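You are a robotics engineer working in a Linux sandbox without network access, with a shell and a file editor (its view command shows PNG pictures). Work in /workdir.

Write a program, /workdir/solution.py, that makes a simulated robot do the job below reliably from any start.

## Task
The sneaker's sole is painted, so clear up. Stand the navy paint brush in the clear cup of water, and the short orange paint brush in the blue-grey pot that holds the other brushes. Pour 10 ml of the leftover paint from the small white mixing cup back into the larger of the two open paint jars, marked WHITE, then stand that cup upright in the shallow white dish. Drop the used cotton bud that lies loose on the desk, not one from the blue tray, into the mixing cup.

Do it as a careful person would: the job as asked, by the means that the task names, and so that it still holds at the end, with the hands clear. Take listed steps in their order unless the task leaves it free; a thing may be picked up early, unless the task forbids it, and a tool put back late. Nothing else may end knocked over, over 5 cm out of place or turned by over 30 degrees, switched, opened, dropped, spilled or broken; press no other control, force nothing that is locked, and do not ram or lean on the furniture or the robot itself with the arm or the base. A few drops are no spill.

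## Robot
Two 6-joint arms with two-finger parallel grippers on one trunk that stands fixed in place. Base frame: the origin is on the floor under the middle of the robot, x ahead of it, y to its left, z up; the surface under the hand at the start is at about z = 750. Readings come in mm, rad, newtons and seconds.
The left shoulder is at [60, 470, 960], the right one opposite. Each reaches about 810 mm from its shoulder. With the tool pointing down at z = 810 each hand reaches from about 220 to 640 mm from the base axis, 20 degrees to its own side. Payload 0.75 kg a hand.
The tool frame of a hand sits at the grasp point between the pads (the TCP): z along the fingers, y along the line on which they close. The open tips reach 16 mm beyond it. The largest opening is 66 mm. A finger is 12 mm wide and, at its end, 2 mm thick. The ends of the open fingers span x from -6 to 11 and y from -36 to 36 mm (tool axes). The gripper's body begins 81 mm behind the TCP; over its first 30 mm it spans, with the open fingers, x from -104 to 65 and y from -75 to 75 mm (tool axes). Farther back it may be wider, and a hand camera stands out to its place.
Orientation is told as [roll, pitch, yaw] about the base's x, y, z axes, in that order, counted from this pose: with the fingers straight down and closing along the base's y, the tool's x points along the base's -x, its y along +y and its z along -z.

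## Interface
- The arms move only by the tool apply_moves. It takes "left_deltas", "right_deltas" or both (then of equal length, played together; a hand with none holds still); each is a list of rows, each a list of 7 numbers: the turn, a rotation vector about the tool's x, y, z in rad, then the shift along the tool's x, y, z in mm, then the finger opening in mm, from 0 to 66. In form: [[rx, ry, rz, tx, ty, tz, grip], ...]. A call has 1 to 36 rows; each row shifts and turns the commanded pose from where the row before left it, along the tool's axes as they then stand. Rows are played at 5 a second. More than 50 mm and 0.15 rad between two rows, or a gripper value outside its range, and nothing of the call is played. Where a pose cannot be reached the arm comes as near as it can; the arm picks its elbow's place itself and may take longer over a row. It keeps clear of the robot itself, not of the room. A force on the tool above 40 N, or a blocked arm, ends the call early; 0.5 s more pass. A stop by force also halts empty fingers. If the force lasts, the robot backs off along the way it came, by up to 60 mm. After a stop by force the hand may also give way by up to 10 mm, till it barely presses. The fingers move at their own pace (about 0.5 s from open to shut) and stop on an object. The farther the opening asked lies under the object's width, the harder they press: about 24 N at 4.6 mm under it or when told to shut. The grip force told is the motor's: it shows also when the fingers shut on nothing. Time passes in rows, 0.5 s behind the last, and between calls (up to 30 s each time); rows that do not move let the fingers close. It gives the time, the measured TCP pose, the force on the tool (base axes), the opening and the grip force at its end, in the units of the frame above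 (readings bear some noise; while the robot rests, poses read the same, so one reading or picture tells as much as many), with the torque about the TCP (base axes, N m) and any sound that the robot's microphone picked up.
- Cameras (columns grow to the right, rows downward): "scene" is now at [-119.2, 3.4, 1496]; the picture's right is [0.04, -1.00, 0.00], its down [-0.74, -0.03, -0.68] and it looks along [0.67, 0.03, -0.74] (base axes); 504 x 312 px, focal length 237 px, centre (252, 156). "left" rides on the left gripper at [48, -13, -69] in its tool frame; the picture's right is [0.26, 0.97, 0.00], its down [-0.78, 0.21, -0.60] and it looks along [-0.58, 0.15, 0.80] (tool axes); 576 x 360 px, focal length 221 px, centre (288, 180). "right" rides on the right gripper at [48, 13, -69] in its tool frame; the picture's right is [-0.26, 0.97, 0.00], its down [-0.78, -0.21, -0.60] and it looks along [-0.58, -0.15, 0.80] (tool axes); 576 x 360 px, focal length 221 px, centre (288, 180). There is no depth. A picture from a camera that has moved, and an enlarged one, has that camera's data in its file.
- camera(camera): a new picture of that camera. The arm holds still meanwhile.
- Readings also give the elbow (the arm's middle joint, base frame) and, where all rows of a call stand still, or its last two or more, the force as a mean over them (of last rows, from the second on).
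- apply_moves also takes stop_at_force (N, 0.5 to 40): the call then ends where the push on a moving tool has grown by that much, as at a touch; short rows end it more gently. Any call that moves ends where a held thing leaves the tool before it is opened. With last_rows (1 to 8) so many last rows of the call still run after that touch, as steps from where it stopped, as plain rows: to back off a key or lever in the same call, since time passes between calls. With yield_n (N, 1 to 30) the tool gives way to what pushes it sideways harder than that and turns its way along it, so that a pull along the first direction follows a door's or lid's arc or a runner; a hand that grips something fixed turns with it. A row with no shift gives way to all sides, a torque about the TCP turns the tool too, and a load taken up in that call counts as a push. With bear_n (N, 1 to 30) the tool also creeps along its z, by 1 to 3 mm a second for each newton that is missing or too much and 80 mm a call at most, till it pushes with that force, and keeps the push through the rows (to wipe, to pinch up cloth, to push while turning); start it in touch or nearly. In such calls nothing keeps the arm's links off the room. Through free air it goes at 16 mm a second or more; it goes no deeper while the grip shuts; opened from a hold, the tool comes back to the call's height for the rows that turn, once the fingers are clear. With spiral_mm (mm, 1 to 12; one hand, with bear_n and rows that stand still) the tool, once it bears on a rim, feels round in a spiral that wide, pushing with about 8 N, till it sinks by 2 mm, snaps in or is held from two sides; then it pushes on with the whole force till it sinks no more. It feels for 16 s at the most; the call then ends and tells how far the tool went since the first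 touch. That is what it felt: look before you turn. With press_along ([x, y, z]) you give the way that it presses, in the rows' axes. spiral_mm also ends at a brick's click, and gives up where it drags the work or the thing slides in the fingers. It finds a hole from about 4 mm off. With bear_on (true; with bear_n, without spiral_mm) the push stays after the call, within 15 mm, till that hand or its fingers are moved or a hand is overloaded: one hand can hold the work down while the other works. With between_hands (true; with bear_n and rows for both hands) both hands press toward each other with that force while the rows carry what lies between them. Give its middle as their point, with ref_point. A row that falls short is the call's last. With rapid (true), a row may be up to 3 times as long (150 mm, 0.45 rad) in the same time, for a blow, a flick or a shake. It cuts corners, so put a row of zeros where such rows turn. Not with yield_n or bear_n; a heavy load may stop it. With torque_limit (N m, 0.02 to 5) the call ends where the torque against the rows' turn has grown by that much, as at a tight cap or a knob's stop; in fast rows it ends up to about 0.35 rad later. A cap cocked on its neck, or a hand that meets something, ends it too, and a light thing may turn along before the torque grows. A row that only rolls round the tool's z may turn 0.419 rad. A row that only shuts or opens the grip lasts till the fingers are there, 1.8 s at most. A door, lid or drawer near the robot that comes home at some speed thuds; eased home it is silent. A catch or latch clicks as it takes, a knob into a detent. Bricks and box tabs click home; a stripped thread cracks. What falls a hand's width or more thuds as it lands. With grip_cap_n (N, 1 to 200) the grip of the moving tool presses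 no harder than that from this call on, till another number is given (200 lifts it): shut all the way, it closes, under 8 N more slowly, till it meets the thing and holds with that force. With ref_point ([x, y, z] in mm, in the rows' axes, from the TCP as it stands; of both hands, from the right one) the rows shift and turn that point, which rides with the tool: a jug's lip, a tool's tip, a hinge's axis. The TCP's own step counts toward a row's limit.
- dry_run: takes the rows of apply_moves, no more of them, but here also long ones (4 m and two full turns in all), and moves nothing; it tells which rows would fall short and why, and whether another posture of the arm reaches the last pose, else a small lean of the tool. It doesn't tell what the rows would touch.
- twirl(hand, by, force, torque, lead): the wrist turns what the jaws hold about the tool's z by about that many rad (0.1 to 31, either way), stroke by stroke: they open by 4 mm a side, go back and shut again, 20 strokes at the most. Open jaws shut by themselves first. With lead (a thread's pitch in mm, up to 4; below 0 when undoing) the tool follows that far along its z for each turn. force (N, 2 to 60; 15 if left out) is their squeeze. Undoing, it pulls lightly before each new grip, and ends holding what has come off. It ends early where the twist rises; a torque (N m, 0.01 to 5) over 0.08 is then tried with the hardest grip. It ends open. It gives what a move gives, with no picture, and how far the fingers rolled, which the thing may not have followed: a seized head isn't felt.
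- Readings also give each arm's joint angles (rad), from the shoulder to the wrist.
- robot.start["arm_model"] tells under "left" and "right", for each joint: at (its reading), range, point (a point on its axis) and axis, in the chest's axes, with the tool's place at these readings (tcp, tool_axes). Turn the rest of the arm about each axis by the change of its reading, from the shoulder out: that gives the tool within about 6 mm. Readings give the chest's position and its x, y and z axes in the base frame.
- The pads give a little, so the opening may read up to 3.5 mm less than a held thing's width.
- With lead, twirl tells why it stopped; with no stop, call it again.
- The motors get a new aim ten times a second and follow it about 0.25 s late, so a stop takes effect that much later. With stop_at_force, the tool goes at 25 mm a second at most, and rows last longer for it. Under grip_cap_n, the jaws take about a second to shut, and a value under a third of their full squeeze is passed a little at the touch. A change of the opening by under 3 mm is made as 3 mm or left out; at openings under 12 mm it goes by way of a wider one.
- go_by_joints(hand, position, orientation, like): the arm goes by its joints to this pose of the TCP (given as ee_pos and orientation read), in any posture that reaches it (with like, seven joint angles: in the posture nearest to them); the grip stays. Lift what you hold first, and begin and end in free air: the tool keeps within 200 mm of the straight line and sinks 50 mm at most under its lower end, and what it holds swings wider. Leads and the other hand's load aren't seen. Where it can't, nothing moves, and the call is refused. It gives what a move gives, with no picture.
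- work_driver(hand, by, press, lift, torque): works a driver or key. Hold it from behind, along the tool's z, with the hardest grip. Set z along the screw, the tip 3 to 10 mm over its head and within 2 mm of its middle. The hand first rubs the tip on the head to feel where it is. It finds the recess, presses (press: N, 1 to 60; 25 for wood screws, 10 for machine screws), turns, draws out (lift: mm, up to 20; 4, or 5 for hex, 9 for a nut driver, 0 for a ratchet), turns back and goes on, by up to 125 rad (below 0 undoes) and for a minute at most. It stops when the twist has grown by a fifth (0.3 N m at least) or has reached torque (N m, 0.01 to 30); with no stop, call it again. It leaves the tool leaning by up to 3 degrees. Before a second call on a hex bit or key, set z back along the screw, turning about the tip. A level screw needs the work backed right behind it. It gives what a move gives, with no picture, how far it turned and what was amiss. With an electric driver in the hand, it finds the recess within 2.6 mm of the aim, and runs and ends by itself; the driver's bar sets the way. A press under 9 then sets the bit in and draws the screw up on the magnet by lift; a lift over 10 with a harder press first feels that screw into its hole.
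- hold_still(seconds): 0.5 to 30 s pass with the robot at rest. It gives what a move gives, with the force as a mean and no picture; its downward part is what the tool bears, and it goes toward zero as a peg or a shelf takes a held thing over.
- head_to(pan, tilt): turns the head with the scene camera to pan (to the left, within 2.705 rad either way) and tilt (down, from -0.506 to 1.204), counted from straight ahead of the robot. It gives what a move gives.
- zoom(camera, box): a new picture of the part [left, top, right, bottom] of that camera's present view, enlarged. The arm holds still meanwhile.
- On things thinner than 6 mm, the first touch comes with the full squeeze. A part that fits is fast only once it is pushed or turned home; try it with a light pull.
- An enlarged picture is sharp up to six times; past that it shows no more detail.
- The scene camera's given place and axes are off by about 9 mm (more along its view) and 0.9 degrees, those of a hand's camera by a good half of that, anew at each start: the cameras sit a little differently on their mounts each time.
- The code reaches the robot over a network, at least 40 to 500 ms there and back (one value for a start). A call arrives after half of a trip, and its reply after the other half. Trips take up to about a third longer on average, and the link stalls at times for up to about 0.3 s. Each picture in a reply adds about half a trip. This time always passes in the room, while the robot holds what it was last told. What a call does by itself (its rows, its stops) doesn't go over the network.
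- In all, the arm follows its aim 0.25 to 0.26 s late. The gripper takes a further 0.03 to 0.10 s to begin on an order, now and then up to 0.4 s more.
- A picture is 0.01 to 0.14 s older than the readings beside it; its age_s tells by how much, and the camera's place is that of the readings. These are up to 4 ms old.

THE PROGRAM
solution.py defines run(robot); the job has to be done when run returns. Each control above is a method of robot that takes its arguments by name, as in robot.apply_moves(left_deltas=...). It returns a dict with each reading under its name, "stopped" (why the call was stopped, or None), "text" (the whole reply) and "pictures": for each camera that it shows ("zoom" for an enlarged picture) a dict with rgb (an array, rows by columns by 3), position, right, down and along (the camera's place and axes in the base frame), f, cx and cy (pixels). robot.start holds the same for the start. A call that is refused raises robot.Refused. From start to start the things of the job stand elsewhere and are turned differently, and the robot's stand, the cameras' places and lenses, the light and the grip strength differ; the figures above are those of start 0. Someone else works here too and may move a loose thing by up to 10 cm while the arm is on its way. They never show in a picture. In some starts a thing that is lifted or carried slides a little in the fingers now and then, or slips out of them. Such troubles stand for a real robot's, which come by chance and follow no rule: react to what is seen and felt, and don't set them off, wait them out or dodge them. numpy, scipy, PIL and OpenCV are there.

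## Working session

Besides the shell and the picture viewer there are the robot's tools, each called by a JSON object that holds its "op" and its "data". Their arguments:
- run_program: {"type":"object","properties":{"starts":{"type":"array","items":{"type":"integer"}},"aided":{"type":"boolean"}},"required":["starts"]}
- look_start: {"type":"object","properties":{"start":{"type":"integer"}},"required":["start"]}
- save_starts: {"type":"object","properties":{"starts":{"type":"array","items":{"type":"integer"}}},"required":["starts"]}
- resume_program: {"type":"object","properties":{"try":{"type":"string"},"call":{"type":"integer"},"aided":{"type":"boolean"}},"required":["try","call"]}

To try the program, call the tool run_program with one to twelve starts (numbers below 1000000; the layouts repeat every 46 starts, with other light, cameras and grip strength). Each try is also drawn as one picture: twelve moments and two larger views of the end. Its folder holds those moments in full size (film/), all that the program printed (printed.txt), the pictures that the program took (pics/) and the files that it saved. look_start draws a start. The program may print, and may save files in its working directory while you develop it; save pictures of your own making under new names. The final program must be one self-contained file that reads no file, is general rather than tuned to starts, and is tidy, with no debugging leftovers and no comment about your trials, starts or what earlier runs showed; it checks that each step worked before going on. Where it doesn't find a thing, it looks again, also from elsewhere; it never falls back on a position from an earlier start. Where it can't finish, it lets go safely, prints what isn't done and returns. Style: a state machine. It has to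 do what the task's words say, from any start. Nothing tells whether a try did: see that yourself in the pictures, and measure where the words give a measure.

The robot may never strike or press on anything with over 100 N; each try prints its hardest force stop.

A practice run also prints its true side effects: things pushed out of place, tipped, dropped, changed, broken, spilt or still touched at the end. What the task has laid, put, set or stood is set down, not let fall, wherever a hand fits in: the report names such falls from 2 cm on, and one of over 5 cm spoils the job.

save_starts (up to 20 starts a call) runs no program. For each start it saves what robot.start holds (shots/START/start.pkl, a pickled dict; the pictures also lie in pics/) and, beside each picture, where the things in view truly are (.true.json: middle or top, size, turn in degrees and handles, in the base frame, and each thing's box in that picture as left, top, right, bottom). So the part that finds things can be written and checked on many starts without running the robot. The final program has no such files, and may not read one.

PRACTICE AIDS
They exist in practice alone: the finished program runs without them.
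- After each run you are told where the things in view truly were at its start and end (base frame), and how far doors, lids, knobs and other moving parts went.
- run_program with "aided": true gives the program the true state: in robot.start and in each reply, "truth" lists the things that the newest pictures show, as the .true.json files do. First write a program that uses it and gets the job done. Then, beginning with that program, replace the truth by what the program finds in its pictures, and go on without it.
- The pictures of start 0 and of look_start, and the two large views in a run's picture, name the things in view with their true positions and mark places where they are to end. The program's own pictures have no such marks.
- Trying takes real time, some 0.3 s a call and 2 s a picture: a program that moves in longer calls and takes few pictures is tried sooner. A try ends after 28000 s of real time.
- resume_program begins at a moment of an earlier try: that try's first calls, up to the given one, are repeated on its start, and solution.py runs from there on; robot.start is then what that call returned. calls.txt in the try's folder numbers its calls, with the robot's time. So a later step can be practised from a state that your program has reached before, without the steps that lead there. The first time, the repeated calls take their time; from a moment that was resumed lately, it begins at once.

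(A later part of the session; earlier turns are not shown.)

{"op": "run_program", "data": {"starts": [0,1,3], "aided": true}}

```text
start 0: the program ran to its end; ended at 677 s after 525 calls; force stops 0; side effects: none; picture: runs/013_start0/film.png
truly, at the start (base frame, mm): navy paint brush middle [391.0, -273.0, 753.0], turned 79.0 degrees; rinsing cup middle [490.0, -2.0, 793.0], turned -123.0 degrees; short orange paint brush middle [296.0, 21.0, 753.0], turned 166.0 degrees; brush pot middle [505.0, -225.0, 800.0], turned 180.0 degrees; mixing cup middle [343.0, 189.0, 773.0], turned 171.0 degrees; white paint jar middle [439.0, 181.0, 771.0], turned 26.0 degrees; white paint dish middle [314.0, 403.0, 764.0], turned 56.0 degrees; cotton bud middle [514.0, 84.0, 752.0], turned -163.0 degrees; red paint brush middle [485.0, -232.0, 838.0], turned 179.0 degrees; yellow paint brush middle [484.0, -219.0, 837.0], turned -178.0 degrees; wax dauber middle [492.0, -142.0, 785.0], turned -180.0 degrees; yellow jar cap middle [484.0, 346.0, 789.0], turned -90.0 degrees; yellow paint jar middle [484.0, 346.0, 771.0], turned -90.0 degrees; folded cleaning cloth middle [555.0, 210.0, 753.0], its own corners [[617.0, 280.0, 751.0], [610.0, 281.0, 753.0], [611.0, 277.0, 754.0], [615.0, 273.0, 756.0]], 27% lying open; black jar cap middle [486.0, 422.0, 789.0], turned -90.0 degrees; red jar cap middle [547.0, 366.0, 789.0], turned -90.0 degrees
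truly, at the end (base frame, mm): navy paint brush middle [485.0, -34.0, 844.0], turned 73.0 degrees; rinsing cup middle [490.0, -2.0, 793.0], turned -123.0 degrees; short orange paint brush middle [516.0, -219.0, 820.0], turned 81.0 degrees; brush pot middle [510.0, -228.0, 800.0], turned 169.0 degrees; mixing cup middle [351.0, 109.0, 773.0], turned 155.0 degrees; white paint jar middle [439.0, 181.0, 771.0], turned 26.0 degrees; white paint dish middle [314.0, 403.0, 764.0], turned 56.0 degrees; black jar cap middle [486.0, 422.0, 789.0], turned -90.0 degrees; yellow jar cap middle [484.0, 346.0, 789.0], turned -90.0 degrees; black paint jar middle [486.0, 422.0, 771.0], turned -90.0 degrees; yellow paint jar middle [484.0, 346.0, 771.0], turned -90.0 degrees; kitchen scale tare button middle [504.0, -605.0, 769.0], slid to -0.0 (shut 0.0, open 2.0); red jar cap middle [547.0, 366.0, 789.0], turned -90.0 degrees; red paint jar middle [547.0, 366.0, 771.0], turned -90.0 degrees; sponge middle [520.0, 630.0, 766.0]; green jar cap middle [610.0, 378.0, 789.0], turned -90.0 degrees
truly, parts that move: kitchen scale tare button slides from 0 (shut) to 2 (open) mm: -0 at the start, -0 to -0 on the way, -0 at the end; spare caps drawer slides from 0 (shut) to 120 (open) mm: 0 at the start, 0 to 0 on the way, 0 at the end; right desk drawer slides from 0 (shut) to 220 (open) mm: 0 at the start, 0 to 0 on the way, 0 at the end; middle desk drawer slides from 0 (shut) to 220 (open) mm: 0 at the start, 0 to 0 on the way, 0 at the end
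trouble: the mixing cup does not show where it was
trouble: the mixing cup does not show where it was
trouble: the mixing cup does not show where it was
trouble: the mixing cup does not show where it was
trouble: the mixing cup does not show where it was
trouble: the white dish does not show where it was
trouble: the cup in the dish is nowhere to be seen
trouble: the cup in the dish is nowhere to be seen
not done: pour 10 ml of paint back and stand the mixing cup in the dish
not done: drop the cotton bud into the mixing cup

start 1: the program ran to its end; ended at 600 s after 430 calls; force stops 1, the hardest at 40 N; side effects: none; picture: runs/013_start1/film.png
truly, at the start (base frame, mm): navy paint brush middle [385.0, -324.0, 753.0], turned 97.0 degrees; rinsing cup middle [460.0, -56.0, 793.0], turned 113.0 degrees; short orange paint brush middle [287.0, -37.0, 753.0], turned -86.0 degrees; brush pot middle [505.0, -325.0, 800.0], turned 180.0 degrees; mixing cup middle [391.0, 81.0, 773.0], turned -84.0 degrees; white paint jar middle [320.0, 89.0, 771.0], turned -12.0 degrees; white paint dish middle [262.0, 199.0, 764.0], turned -133.0 degrees; cotton bud middle [556.0, -80.0, 752.0], turned 34.0 degrees; yellow paint brush middle [484.0, -319.0, 837.0], turned -178.0 degrees; yellow jar cap middle [484.0, 246.0, 789.0], turned -90.0 degrees; yellow paint jar middle [484.0, 246.0, 771.0], turned -90.0 degrees; wax dauber middle [492.0, -242.0, 785.0], turned -180.0 degrees; folded cleaning cloth middle [555.0, 110.0, 753.0], its own corners [[617.0, 180.0, 751.0], [610.0, 181.0, 753.0], [611.0, 177.0, 754.0], [615.0, 173.0, 756.0]], 27% lying open; red jar cap middle [547.0, 266.0, 789.0], turned -90.0 degrees; black jar cap middle [486.0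, 322.0, 789.0], turned -90.0 degrees; red paint jar middle [547.0, 266.0, 771.0], turned -90.0 degrees
truly, at the end (base frame, mm): rinsing cup middle [460.0, -56.0, 793.0], turned 113.0 degrees; short orange paint brush middle [521.0, -325.0, 821.0], turned -53.0 degrees; brush pot middle [505.0, -325.0, 800.0], turned 180.0 degrees; mixing cup middle [262.0, 198.0, 780.0], turned 130.0 degrees; white paint jar middle [320.0, 89.0, 771.0], turned -12.0 degrees; white paint dish middle [262.0, 199.0, 764.0], turned -133.0 degrees; black jar cap middle [486.0, 322.0, 789.0], turned -90.0 degrees; sponge middle [520.0, 530.0, 766.0]; small spray bottle middle [530.0, 670.0, 862.0], turned -150.0 degrees; black paint jar middle [486.0, 322.0, 771.0], turned -90.0 degrees; yellow jar cap middle [484.0, 246.0, 789.0], turned -90.0 degrees; wax dauber middle [492.0, -242.0, 785.0], turned -180.0 degrees; yellow paint jar middle [484.0, 246.0, 771.0], turned -90.0 degrees; red jar cap middle [547.0, 266.0, 789.0], turned -90.0 degrees; right desk drawer middle [309.0, -535.0, 633.0], slid to 0.0 (shut 0.0, open 220.0); red paint jar middle [547.0, 266.0, 771.0], turned -90.0 degrees
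truly, parts that move: right desk drawer slides from 0 (shut) to 220 (open) mm: 0 at the start, 0 to 0 on the way, 0 at the end; small spray bottle trigger turns from 0 (shut) to 20 (open) degrees: -0 at the start, -0 to -0 on the way, -0 at the end; middle desk drawer slides from 0 (shut) to 220 (open) mm: 0 at the start, 0 to 0 on the way, 0 at the end; kitchen scale tare button slides from 0 (shut) to 2 (open) mm: -0 at the start, -0 to -0 on the way, -0 at the end; left desk drawer slides from 0 (shut) to 220 (open) mm: 0 at the start, 0 to 0 on the way, 0 at the end
trouble: the orange brush does not show where it was
trouble: the right arm was stopped: stopped in row 23 (right hand): the force on the tool passed its limit at 40 N (the readings are from after the stop); the commanded pose is now the measured one
trouble: the cotton bud is nowhere to be seen
trouble: the cotton bud is nowhere to be seen
not done: drop the cotton bud into the mixing cup

start 3: the program ran to its end; ended at 437 s after 278 calls; force stops 0; side effects: none; picture: runs/013_start3/film.png
truly, at the start (base frame, mm): navy paint brush middle [281.0, -258.0, 753.0], turned -51.0 degrees; rinsing cup middle [500.0, -85.0, 793.0], turned -92.0 degrees; short orange paint brush middle [260.0, -68.0, 753.0], turned 58.0 degrees; brush pot middle [505.0, -275.0, 800.0], turned 180.0 degrees; mixing cup middle [355.0, 145.0, 773.0], turned -161.0 degrees; white paint jar middle [402.0, 233.0, 771.0], turned -129.0 degrees; white paint dish middle [255.0, 275.0, 764.0], turned 121.0 degrees; cotton bud middle [565.0, 29.0, 752.0], turned 105.0 degrees; yellow jar cap middle [484.0, 296.0, 789.0], turned -90.0 degrees; yellow paint jar middle [484.0, 296.0, 771.0], turned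 -90.0 degrees; folded cleaning cloth middle [555.0, 160.0, 753.0], its own corners [[617.0, 230.0, 751.0], [610.0, 230.0, 753.0], [611.0, 226.0, 754.0], [615.0, 223.0, 756.0]], 27% lying open; black jar cap middle [486.0, 372.0, 789.0], turned -90.0 degrees; red jar cap middle [547.0, 316.0, 789.0], turned -90.0 degrees; yellow paint brush middle [484.0, -269.0, 837.0], turned -178.0 degrees; black paint jar middle [486.0, 372.0, 771.0], turned -90.0 degrees; red paint jar middle [547.0, 316.0, 771.0], turned -90.0 degrees
truly, at the end (base frame, mm): navy paint brush middle [527.0, -100.0, 842.0], turned 152.0 degrees; rinsing cup middle [500.0, -85.0, 793.0], turned -92.0 degrees; brush pot middle [505.0, -275.0, 800.0], turned 180.0 degrees; mixing cup middle [254.0, 277.0, 780.0], turned 80.0 degrees; white paint jar middle [402.0, 233.0, 771.0], turned -129.0 degrees; white paint dish middle [255.0, 274.0, 764.0], turned 120.0 degrees; cotton bud middle [253.0, 268.0, 792.0], turned -107.0 degrees; black jar cap middle [486.0, 372.0, 789.0], turned -90.0 degrees; black paint jar middle [486.0, 372.0, 771.0], turned -90.0 degrees; yellow jar cap middle [484.0, 296.0, 789.0], turned -90.0 degrees; sponge middle [520.0, 580.0, 766.0]; yellow paint jar middle [484.0, 296.0, 771.0], turned -90.0 degrees; red jar cap middle [547.0, 316.0, 789.0], turned -90.0 degrees; kitchen scale tare button middle [504.0, -655.0, 769.0], slid to -0.0 (shut 0.0, open 2.0); small spray bottle middle [530.0, 720.0, 862.0], turned -150.0 degrees; kitchen scale middle [590.0, -600.0, 759.0], turned -90.0 degrees
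truly, parts that move: kitchen scale tare button slides from 0 (shut) to 2 (open) mm: -0 at the start, -0 to -0 on the way, -0 at the end; right desk drawer slides from 0 (shut) to 220 (open) mm: 0 at the start, 0 to 0 on the way, 0 at the end; left desk drawer slides from 0 (shut) to 220 (open) mm: 0 at the start, 0 to 0 on the way, 0 at the end; middle desk drawer slides from 0 (shut) to 220 (open) mm: 0 at the start, 0 to 0 on the way, 0 at the end
trouble: the cotton bud does not show where it was
trouble: the cotton bud does not show where it was
```

```bash
cd /workdir; cat runs/013_start3/dbg.txt | cut -c1-150; cat tmp/o1.txt | cut -c1-170 | awk '{print}' | grep -E 'RELAY|NONE|inf'
```

```text
== wake:navy t=0 call 1
== look_over:navy t=4 call 5
   cup [-1 -1] jar [ 0 -1] dish [ 1 -1] water [-2 -1] pot [-5  0] navy [-4  1] orange [-2  1]
== calibrate:navy t=4 call 11 left
== calibrate:navy t=31 call 23 right
== inspect_pot:navy t=56 call 37
   look r 2mm  +2 [1.9 0.1]
   sticks 0.78[-72.   3. 169.] 0.75[-71. -10. 169.] 0.33[-63.  -7. 178.]
== search:navy t=62 call 41 cotton bud
   buds 0.84[563.  30.] 0.72[ 503. -318.]
   look l 0mm  +0 
   buds 0.91[562.  27.]
   grasp right  z [ 0.17  0.04 -0.98] y [-0.26  0.97  0.  ] 1
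== pick:navy t=75 call 47
   look r 0mm  +1 [ 4.  -2.7]
   shut: width 4.9 force [-1.6 -1.9 11.8] toe z 0.0
   hold1 0.86 [-0.  -0.7 -0.2] [ 0.3 -0.4  1.6] width 4.9 
== insert:navy t=102 call 60
   look r 3mm  +1 
   watch 0.99/1.0/0.0
   hold2 0.77 [ 0.  -0.2  0. ] [ 0.  -0.2  0.6] width 4.9 
   watch 0.00/0.0/0.0
== verify_stick:navy t=127 call 73
   look r 3mm  +3 [-1.1  2.3]
   sticks 0.89[ 78. -40. 174.] 0.24[ 85. -16. 175.] 0.22[ 60. -63. 175.]
== look_over:orange t=134 call 77
   cup [4 1] jar [4 0] dish [5 0] water [4 2] pot [6 1] orange [5 1]
   grasp right  z [-0.34  0.   -0.94] y [0. 1. 0.] -1
== pick:orange t=139 call 85
   look r 0mm  +1 [-0.4 -0. ]
   shut: width 5.5 force [-0.3 -0.4  8.9] toe z -1.0
   hold1 0.90 [  0.5 -12.   -1.1] [ 2.1 -0.3  0. ] width 5.5 
== insert:orange t=163 call 97
   look r 0mm  +0 
   watch 0.94/1.0/1.0
   hold2 0.71 [  0.8 -11.   -0.8] [-0.9 -0.5  1. ] width 5.5 
   look r 0mm  +0 
   watch 0.93/1.0/1.0
   hold2 0.69 [-1.2  9.2  1.5] [ 1.   0.2 -2.1] width 5.5 
   look r 0mm  +0 
   watch 0.94/1.0/1.0
   hold2 0.67 [-0.5  2.8 -0. ] [ 1.8  0.2 -1.4] width 5.5 
   look r 0mm  +0 
   watch 0.92/1.0/0.5
   hold2 0.74 [ 0.   0.  -0.2] [-1.7  0.2 -0.8] width 5.5 
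   watch 0.79/1.0/0.5
== verify_stick:orange t=199 call 119
   look r 2mm  +2 [-1.7  0.7]
   sticks 0.72[ 31.  39. 137.] 0.64[ 21.  42. 142.] 0.40[-51.  -0. 135.]
== look_over:cup t=205 call 123
   cup [4 0] jar [4 0] dish [5 0] water [3 1] pot [4 2]
== gauge:cup t=209 call 131
   look l 3mm  +1 [ 0.7 -1.9]
   look l 3mm  +2 [-0.1  3. ]
   look l 3mm  +3 [-0.9  2.1]
   level cup [ 0.54 21.5 ] [ 0.5 21.4] [ 0.57 21.4 ] [ 0.56 21.8 ]
   tilt 75.4
   grasp left  z [ 0.57  0.15 -0.81] y [-0.26  0.97  0.  ] 1
== pick:cup t=224 call 143
   look l 3mm  +2 [1.1 1.4]
   shut: width 49.7 force [-1.4  2.6  4.7] toe z 26.7
   hold1 0.62 [0.  1.2 0. ] [-1.6  0.4 -0.2] width 49.7 tilt 1.2
== pour:cup t=238 call 153
   hold1 0.54 [-0.7 -1.5 -0. ] [-0.3  0.2 -3. ] width 48.6 tilt 1.2
   look l 1mm  +2 [ 0.5 -0.9]
   hold1 0.50 [ 0.  -0.  -0.2] [ 0.  -0.3 -0.8] width 48.6 tilt 35.1
   level jar [ 0.24 29.8 ]
   hold1 0.54 [-0.2  0.2  0.2] [ 0.  -0.2 -0.1] width 48.6 tilt 45.0
   hold1 0.49 [-0.   0.2  0.2] [0.  0.  0.4] width 48.6 tilt 73.9
   hold1 0.51 [0.  0.  0.2] [ 0.2  0.  -0.1] width 48.6 tilt 75.7
   look l 0mm red 0.69/0.3 +1 [-0.5 -0.2]
   hold1 0.47 [ 0.2 -0.7 -0.2] [ 0.1  0.1 -0.1] width 48.6 tilt 34.1
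   level jar [ 0.42 37.6 ]
== stand_cup:cup t=287 call 176
   hold1 0.56 [ 0.  -0.2 -0.4] [-0.2  0.   0.4] width 48.9 tilt 0.4
   look l 2mm  +1 [0.6 0.1]
   hold1 0.47 [-0.   0.5  0.7] [-0.   0.  -0.4] width 48.6 tilt 35.5
   hold1 0.56 [ 0.  -0.2 -1. ] [0.1 0.  0. ] width 48.6 tilt 0.6
== verify_cup:cup t=312 call 192
   look l 1mm *cupd 1.00/1.0 +2 [-1.   2.9]
== look_over:bud t=317 call 196
   jar [5 3] cupd [5 5] water [3 3] pot [4 4]
   grasp left  z [-0.63 -0.11 -0.77] y [ 0.17 -0.98  0.  ] -1
== pick:bud t=321 call 204
   look l 0mm *bud 0.12/1.0 +0 [0. 0.]
   !! Trouble('the cotton bud does not show where it was')
== recover:bud t=331 call 210
== look_over:bud t=331 call 210
   jar [5 3] cupd [5 5] water [3 3] pot [4 4]
== search:bud t=337 call 218 cotton bud
   buds 0.87[472.  10.] 0.82[ 512. -315.]
   look l 2mm  +1 
   buds 0.92[470.  11.]
   grasp left  z [-0.63  0.11 -0.77] y [-0.17 -0.98  0.  ] -1
== pick:bud t=346 call 222
   look l 0mm *bud 0.67/1.0 +0 [0. 0.]
   !! Trouble('the cotton bud does not show where it was')
== recover:bud t=354 call 226
== look_over:bud t=354 call 226
   jar [4 4] cupd [5 5] water [2 6] pot [3 7]
== search:bud t=360 call 234 cotton bud
   buds 0.89[472.  12.] 0.77[ 514. -315.]
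   look l 2mm  +1 
   buds 0.93[469.  12.]
   grasp left  z [-0.5   0.   -0.87] y [0. 1. 0.] -1
== pick:bud t=371 call 238
   look l 0mm *bud 0.84/1.0 +0 [ 0.6 -4.4]
   shut: width 3.9 force [-1.1 -0.5  9.4] toe z -0.8
   hold1 0.35 [-0.5 -1.   0.9] [0.5 0.5 0.4] width 3.9 
== insert:bud t=402 call 254
   look l 0mm  +0 
   watch 0.97/1.0/0.8
   hold2 0.47 [-0.  -0.7 -0. ] [ 0.1  0.2 -4.8] width 3.9 
   watch 0.96/0.8/0.4
== verify_stick:bud t=427 call 267
   look l 1mm *cupd 0.99/1.0 +1 [-0.1 -0.6]
   sticks 0.64[-10. -34.  72.] 0.51[ -7. -33.  63.] 0.32[-23.  24.  63.]
== look_over t=432 call 271
   jar [5 4] cupd [4 5] water [1 7] pot [3 8]
 4 | r 3.5 z76 | r 4.6 z34 | l 0.8 tau36 p0.7 s0.0 | RELAY(inf) r 10.6 lay 0.9 | l 3.6 z60  6s
18 | r 1.8 z52 | RELAY(inf) l 0.4 lay 2.4 | r 4.7 z55 | l 3.2 tau52 p1.3 s0.9  3s
26 | r 1.2 z48 | RELAY(inf) r 1.0 lay 1.6 | r 3.9 z37 | l 1.4 tau44 p1.0 s0.0 | l 3.1 z40  7s
```

```bash
cd /workdir; cat runs/013_start0/dbg.txt | cut -c1-150 | grep -v '^== look_over\|^== recover' | head -84
```

```text
== wake:navy t=0 call 1
   cup [-1 -9] jar [-2 -9] dish [ -3 -12] water [ 0 -7] pot [ 1 -6] navy [ 2 -8] orange [ 0 -8]
== calibrate:navy t=4 call 11 left
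== calibrate:navy t=32 call 23 right
== inspect_pot:navy t=58 call 37
   look r 1mm  +2 [-0.  -1.4]
   sticks 0.79[-72.   3. 169.] 0.77[-71. -10. 169.] 0.63[-61.  -2. 184.]
== search:navy t=64 call 41 cotton bud
   buds 0.90[514.  77.] 0.79[ 512. -272.] 0.72[ 539. -204.]
   look l 0mm  +0 
   buds 0.93[517.  76.]
   grasp right  z [ 0.64  0.   -0.77] y [0. 1. 0.] 1
== pick:navy t=77 call 47
   look r 0mm  +1 [-2.   3.9]
   shut: width 4.8 force [-8.9 -2.9 10.4] toe z -0.8
   hold1 0.85 [-0.  -0.6 -0.2] [-0.1 -0.3  1.5] width 4.8 
== insert:navy t=104 call 59
   look r 2mm  +6 
   watch 1.00/1.0/0.0
   hold2 0.83 [ 0.  -1.3 -0.8] [ 1.3 -0.5  4.7] width 4.8 
   watch 0.97/1.0/0.5
== verify_stick:navy t=127 call 72
   look r 2mm  +3 [-1.   0.6]
   sticks 0.87[-20. -84. 175.] 0.32[-24. -79. 179.] 0.16[-40. -61. 190.]
   cup [-1 -3] jar [-1 -4] dish [ 0 -5] water [-2 -3] pot [-2 -4] orange [-1 -3]
   grasp right  z [-0.17  0.04 -0.98] y [-0.26 -0.97  0.  ] -1
== pick:orange t=139 call 84
   look r 1mm  +1 [-3.1  2.4]
   shut: width 5.0 force [ -2.7 -11.7   9.2] toe z -1.9
   hold1 0.66 [0.2 1.3 0.2] [20.8 -0.5  1.2] width 5.0 
== insert:orange t=166 call 100
   look r 2mm  +4 
   watch 0.93/1.0/1.1
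   hold2 0.88 [-0.  -0.2 -0. ] [-1.1 -0.2  1.8] width 5.0 
   watch 0.87/0.7/1.7
== verify_stick:orange t=190 call 115
   look r 2mm  +2 [ 5.4 -1.6]
   sticks 0.68[ 18.  48. 135.] 0.52[ 13.  48. 142.] 0.44[-46.  20. 137.]
   cup [ 0 -4] jar [-1 -4] dish [ 0 -6] water [-2 -3] pot [-1 -3]
== gauge:cup t=203 call 127
   look l 4mm  +2 [-1.4 -1.2]
   look l 0mm cup 0.68/1.0 +1 [0. 0.]
   !! Trouble('the mixing cup does not show where it was')
   cup [-2 -5] jar [ 0 -6] dish [ 1 -8] water [-1 -4] pot [-1 -4]
== gauge:cup t=219 call 143
   look l 3mm  +2 [ 0.7 -0.5]
   look l 1mm  +2 [ 1. -1.]
   look l 4mm cup 0.55/1.0 +2 [0. 0.]
   !! Trouble('the mixing cup does not show where it was')
   cup [ 4 -7] jar [ 3 -8] dish [ 6 -9] water [ 1 -6] pot [ 1 -6]
== gauge:cup t=239 call 163
   look l 2mm *cup 0.94/1.0 +1 [-2.2  0.3]
   look l 1mm *cup 0.90/1.0 +0 [-0.7 -0.9]
   look l 0mm *cup 0.58/1.0 +0 [0. 0.]
   !! Trouble('the mixing cup does not show where it was')
   cup [ 2 -8] jar [ 3 -8] dish [  6 -10] water [ 1 -7] pot [ 1 -6]
== gauge:cup t=261 call 183
   look l 2mm *cup 0.96/1.0 +1 [0.7 0.7]
   look l 1mm *cup 0.91/1.0 +0 [-0.7 -1.1]
   look l 1mm *cup 0.62/1.0 +1 [0. 0.]
   !! Trouble('the mixing cup does not show where it was')
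   cup [ 2 -8] jar [ 3 -8] dish [  6 -10] water [ 1 -7] pot [ 1 -6]
== gauge:cup t=281 call 203
   look l 2mm *cup 0.97/1.0 +1 [0.7 1. ]
   look l 1mm *cup 0.90/1.0 +0 [-0.8 -1. ]
   look l 4mm *cup 0.90/1.0 +3 [1.5 1.9]
   level cup [ 0.6 21.1] [ 0.35 21.1 ] [ 0.53 21.6 ] [ 0.96 19.9 ]
   tilt 76.6
   grasp left  z [ 0.12  0.45 -0.88] y [-0.97  0.26  0.  ] 1
== pick:cup t=297 call 215
   look l 0mm jar 0.38/1.0 *cup 0.56/1.0 +0 [0. 0.]
   !! Trouble('the mixing cup does not show where it was')
   cup [ 3 -6] jar [ 3 -7] dish [ 5 -9] water [ 1 -6] pot [ 1 -6]
   grasp left  z [-0.33 -0.33 -0.88] y [ 0.71 -0.71  0.  ] 1
== pick:cup t=308 call 226
   look l 3mm *cup 0.96/1.0 +0 [-6.7  2.2]
   shut: width 49.6 force [-8.4  5.1  4.9] toe z 28.3
   hold1 0.59 [ 0.2  0.5 -0.5] [ 1.  -1.5  2.1] width 49.6 tilt 1.3
== pour:cup t=326 call 236
   hold1 0.70 [-0.2  0.5  0.5] [0. 0. 0.] width 49.6 tilt 0.6
   look l 1mm  +1 [-4.3  3.8]
   hold1 0.55 [-0.   0.1  0.5] [-0.1  0.  -0.3] width 49.6 tilt 35.1
   level jar [ 0.32 28.  ]
   hold1 0.58 [-0.  -0.2 -0. ] [ 0.   0.  -0.1] width 49.6 tilt 44.7
```

```bash
cd /workdir && ls && wc src/*.py && cat src/a_geom.py src/b_arm.py
```

```text
dev
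mk
old
pics
py
runs
shots
solution.py
src
start0
tmp
  155   729  5332 src/a_geom.py
  113   593  5411 src/b_arm.py
  402  2625 19753 src/c_vision.py
  197  1226 10492 src/d_survey.py
  355  2211 18763 src/e_rig.py
  182  1352  9922 src/f_plan.py
   98   854  6559 src/g_gauge.py
  433  1918 18646 src/h_job.py
 1935 11508 94878 total
"""Clears up the painting desk: brushes away, 10 ml of paint back, cup into the dish, bud into the cup.

The arms' readings are some degrees off, so every picture also refines a model of the arms and
cameras (Survey), and every move is planned in that model.  Lengths are in mm, angles in rad.
"""
import copy
import itertools
from dataclasses import dataclass
from functools import partial

import cv2
import numpy as np
from scipy.ndimage import gaussian_filter1d, map_coordinates
from scipy.optimize import brentq, minimize
from scipy.spatial.transform import Rotation

DEG = np.pi / 180
DESK = 750.0
AHEAD, UP = np.array([1.0, 0.0, 0.0]), np.array([0.0, 0.0, 1.0])
COMPASS = np.arange(0, 360, 15) * DEG
SIDE = {"left": 1.0, "right": -1.0}


class Trouble(Exception):
    """A step did not work out."""


# ---------------------------------------------------------------------------- geometry

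def unit(v):
    return v / np.linalg.norm(v, axis=-1, keepdims=True)


def heading(angle):
    """Level unit vector(s) at this angle from the base's x."""
    return np.stack([np.cos(angle), np.sin(angle), np.zeros_like(angle, float)], -1)


def bearing(vector):
    return np.arctan2(vector[..., 1], vector[..., 0])


def rot(vector):
    return Rotation.from_rotvec(vector).as_matrix()


def rotvec(matrix):
    return Rotation.from_matrix(matrix).as_rotvec()


def rot_z(angle):
    axes = np.zeros(np.shape(angle) + (3, 3))
    axes[..., 0, 0] = axes[..., 1, 1] = np.cos(angle)
    axes[..., 1, 0], axes[..., 0, 1], axes[..., 2, 2] = np.sin(angle), -np.sin(angle), 1
    return axes


def rot_y(angle):
    axes = np.zeros(np.shape(angle) + (3, 3))
    axes[..., 0, 0] = axes[..., 2, 2] = np.cos(angle)
    axes[..., 0, 2], axes[..., 2, 0], axes[..., 1, 1] = np.sin(angle), -np.sin(angle), 1
    return axes


def frame(axes, origin, own=(0, 0, 0)):
    """The pose(s) with these axes whose point `own` lies at `origin`."""
    origin = origin - (axes @ np.asarray(own, float)[..., None])[..., 0]
    pose = np.zeros(origin.shape[:-1] + (4, 4))
    pose[..., :3, :3], pose[..., :3, 3], pose[..., 3, 3] = axes, origin, 1
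    return pose


def place(pose, points):
    return np.asarray(points, float) @ pose[:3, :3].T + pose[:3, 3]


def shifted(pose, shift):
    return frame(pose[..., :3, :3], pose[..., :3, 3] + shift)


def combinations(*values):
    """One flat array for each list of values, which together hold every combination."""
    return [column.ravel() for column in np.meshgrid(*values, indexing="ij")]


def turned(pose, turn, pivot):
    return frame(rot(turn), pivot, pivot) @ pose


def gap(a, b):
    """Distance and angle between two poses."""
    return np.linalg.norm(a[:3, 3] - b[:3, 3]), np.linalg.norm(rotvec(a[:3, :3].T @ b[:3, :3]))


def between(a, b, shares):
    turn = rotvec(b[:3, :3] @ a[:3, :3].T)
    return [frame(rot(s * turn) @ a[:3, :3], a[:3, 3] + s * (b[:3, 3] - a[:3, 3])) for s in shares]


def tool_axes(yaw, tilt=0.0):
    """Fingers down, the camera on the side opposite to `yaw`; `tilt` lowers the camera's side."""
    return rot_z(yaw) @ rot_y(np.pi - tilt)


# ---------------------------------------------------------------------------- kinematics

UPPER_ARM = np.array([59.6, 0.0, 300.0])
FOREARM, WRIST_TO_TCP = 300.0, 199.8
JOINT_LOW = np.array([-2.0, -1.6, 0.5, -2.0, 0.3, -2.85])
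JOINT_HIGH = np.array([2.0, 1.1, 2.85, 2.0, 2.05, 2.85])


def shoulder(hand):
    return np.array([60.0, 470.0 * SIDE[hand], 960.0])


def chain(hand, q):
    """The tool's pose, each joint's axis and a point on that axis."""
    sign = -SIDE[hand]
    base = rot_z(sign * q[0])
    upper = base @ rot_y(q[1])
    fore = upper @ rot_y(q[2])
    rolled = fore @ rot_z(sign * q[3])
    bent = rolled @ rot_y(q[4])
    elbow = shoulder(hand) + upper @ UPPER_ARM
    wrist = elbow + FOREARM * fore[:, 2]
    axes = np.array([sign * UP, base[:, 1], base[:, 1], sign * fore[:, 2], rolled[:, 1], sign * bent[:, 2]])
    points = np.array([shoulder(hand), shoulder(hand), elbow, wrist, wrist, wrist])
    return frame(bent @ rot_z(sign * q[5]), wrist + WRIST_TO_TCP * bent[:, 2]), axes, points


def forward(hand, q):
    return chain(hand, q)[0]


def inverse(hand, pose):
    """Joint angles for the pose(s), elbow up; for one that is too far, the arm stretched toward it."""
    sign = -SIDE[hand]
    wrist = pose[..., :3, 3] - WRIST_TO_TCP * pose[..., :3, 2] - shoulder(hand)
    span, upper = np.linalg.norm(wrist, axis=-1), np.linalg.norm(UPPER_ARM)
    swing = bearing(wrist)
    slope = np.arccos(wrist[..., 2] / span)
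    at_shoulder = np.arccos(np.clip((upper ** 2 + span ** 2 - FOREARM ** 2) / (2 * upper * span), -1, 1))
    at_wrist = np.arccos(np.clip((FOREARM ** 2 + span ** 2 - upper ** 2) / (2 * FOREARM * span), -1, 1))
    lift = slope - at_shoulder - np.arctan2(UPPER_ARM[0], UPPER_ARM[2])
    rest = rot_y(-slope - at_wrist) @ rot_z(-swing) @ pose[..., :3, :3]
    return np.stack([sign * swing, lift, slope + at_wrist - lift, sign * np.arctan2(rest[..., 1, 2], rest[..., 0, 2]),
                     np.arccos(np.clip(rest[..., 2, 2], -1, 1)), sign * np.arctan2(rest[..., 2, 1], -rest[..., 2, 0])], -1)


def joint_room(q):
    """How far the joints are from the ends of the range in use; below zero outside it."""
    return np.minimum(q - JOINT_LOW, JOINT_HIGH - q).min(-1)


# ---------------------------------------------------------------------------- motion

OPEN = 66.0
FRICTION_LAG = DEG * np.array([[-0.25, -0.65, -0.45, -0.2, -0.2, -0.2],   # reading minus command, rising
                               [0.25, 1.5, 0.5, 0.2, 0.2, 0.2]])          # the same, falling
LEARNING = np.array([0.3, 0.8, 0.5, 0.3, 0.3, 0.3])                       # share of a new lag that is taken over


class Arm:
    """Drives one arm to wanted joint readings, leading each joint by what its friction takes."""

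    def __init__(self, robot, hand):
        self.robot, self.hand = robot, hand
        self.grip = OPEN
        self.lag = FRICTION_LAG.copy()
        self.falling = np.zeros(6, int)
        self.take(robot.start)
        self.aim = self.pose

    def take(self, reply):
        hand = self.hand
        axes = Rotation.from_euler("xyz", reply[hand + "_orientation"]).as_matrix() @ rot_y(np.pi)
        self.pose = frame(axes, reply[hand + "_ee_pos"])
        self.q = inverse(hand, self.pose)
        self.force = np.array(reply[hand + "_contact_force"])
        self.width = reply[hand + "_grip_width"]
        self.clock = reply["clock"]

    def rest(self, seconds=0.5):
        self.take(self.robot.hold_still(seconds=seconds))

    def go_afresh(self, pose):
        """Goes to a pose that is given outright, after which the commanded pose is known exactly."""
        angles = Rotation.from_matrix(pose[:3, :3] @ rot_y(np.pi)).as_euler("xyz")
        self.take(self.robot.go_by_joints(hand=self.hand, position=pose[:3, 3].tolist(), orientation=angles.tolist(),
                                          like=np.insert(inverse(self.hand, pose), 2, 0).tolist()))
        self.aim = pose

    def send(self, rows, **options):
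        reply = self.robot.apply_moves(**{self.hand + "_deltas": rows}, **options)
        self.take(reply)
        if reply["stopped"]:
            self.aim = self.pose
            raise Trouble(f"the {self.hand} arm was stopped: {reply['stopped']}")
        if "out of reach" in reply["text"]:
            self.go_afresh(self.pose)
            raise Trouble(f"the {self.hand} arm fell short of a pose")

    def play(self, aims, **options):
        """Sends the commanded poses as rows."""
        rows = []
        for aim in aims:
            distance, angle = gap(self.aim, aim)
            count = int(max(distance / 48, angle / 0.145)) + 1
            for pose in between(self.aim, aim, np.arange(1, count + 1) / count):
                step = np.linalg.inv(self.aim) @ pose
                rows.append([*map(float, rotvec(step[:3, :3])), *map(float, step[:3, 3]), float(self.grip)])
                self.aim = pose
        for first in range(0, len(rows), 36):
            self.send(rows[first:first + 36], **options)

    def follow(self, path, slack=0.25 * DEG):
        """Moves through the joint readings in `path`, a row for each; no joint turns back for less than `slack`."""
        command, expected = inverse(self.hand, self.aim), self.q.copy()
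        lag, joints, driven, aims = self.lag.copy(), np.arange(6), np.zeros(6, bool), []
        short = np.abs(np.array(path) - self.q).max(0) < 3 * DEG
        lag[self.falling[short], joints[short]] = self.trailing()[short]
        for q in path:
            falling = q < expected
            moves = np.abs(q - expected) > np.where(falling == self.falling, 0.1 * DEG, slack)
            self.falling[moves], expected[moves] = falling[moves], q[moves]
            command[moves] = (q - lag[self.falling, joints])[moves]
            driven |= moves
            aims.append(forward(self.hand, command))
        self.play(aims)
        self.lag[self.falling, joints] += driven * LEARNING * (self.trailing() - self.lag[self.falling, joints])

    def trailing(self):
        """Each joint's reading less its command, as far as friction and weight can account for it."""
        usual = FRICTION_LAG[self.falling, range(6)]
        return np.clip(self.q - inverse(self.hand, self.aim), usual - 1.5 * DEG, usual + 1.5 * DEG)

    def settle(self, q, within):
        for _ in range(3):
            distance, angle = gap(self.pose, forward(self.hand, q))
            if distance < within and angle < within * 0.5 * DEG:
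                return
            self.follow([q])

    def set_grip(self, opening, **options):
        self.grip = opening
        self.play([self.aim] * 3, **options)

    def press_and_shut(self):
        """Feels down to the desk and shuts the fingers on it."""
        before, rows = self.pose, [[0.0] * 6 + [self.grip]] * 22 + [[0.0] * 7] * 6
        self.grip = 0.0
        self.send(rows, bear_n=3, press_along=(-self.pose[2, :3]).tolist(), grip_cap_n=200)
        self.aim = shifted(self.aim, (self.pose[2, 3] - before[2, 3]) * UP)


def paced(hand, path, step):
    """Resamples a joint path into rows of at most `step` mm that start and end gently."""
    path = np.array(path)
    poses = [forward(hand, q) for q in path]
    lengths = [max(d, 300 * a, 1e-6) for d, a in itertools.starmap(gap, itertools.pairwise(poses))]
    reach = np.r_[0, np.cumsum(lengths)]
    count = int(reach[-1] / step) + (3 if reach[-1] > step / 2 else 1)
    speed = np.minimum(1, np.minimum(np.arange(1, count + 1), np.arange(count, 0, -1)) / 2.5)
    stops = np.cumsum(speed) / speed.sum() * reach[-1]
    return np.stack([np.interp(stops, reach, joint) for joint in path.T], 1)
```

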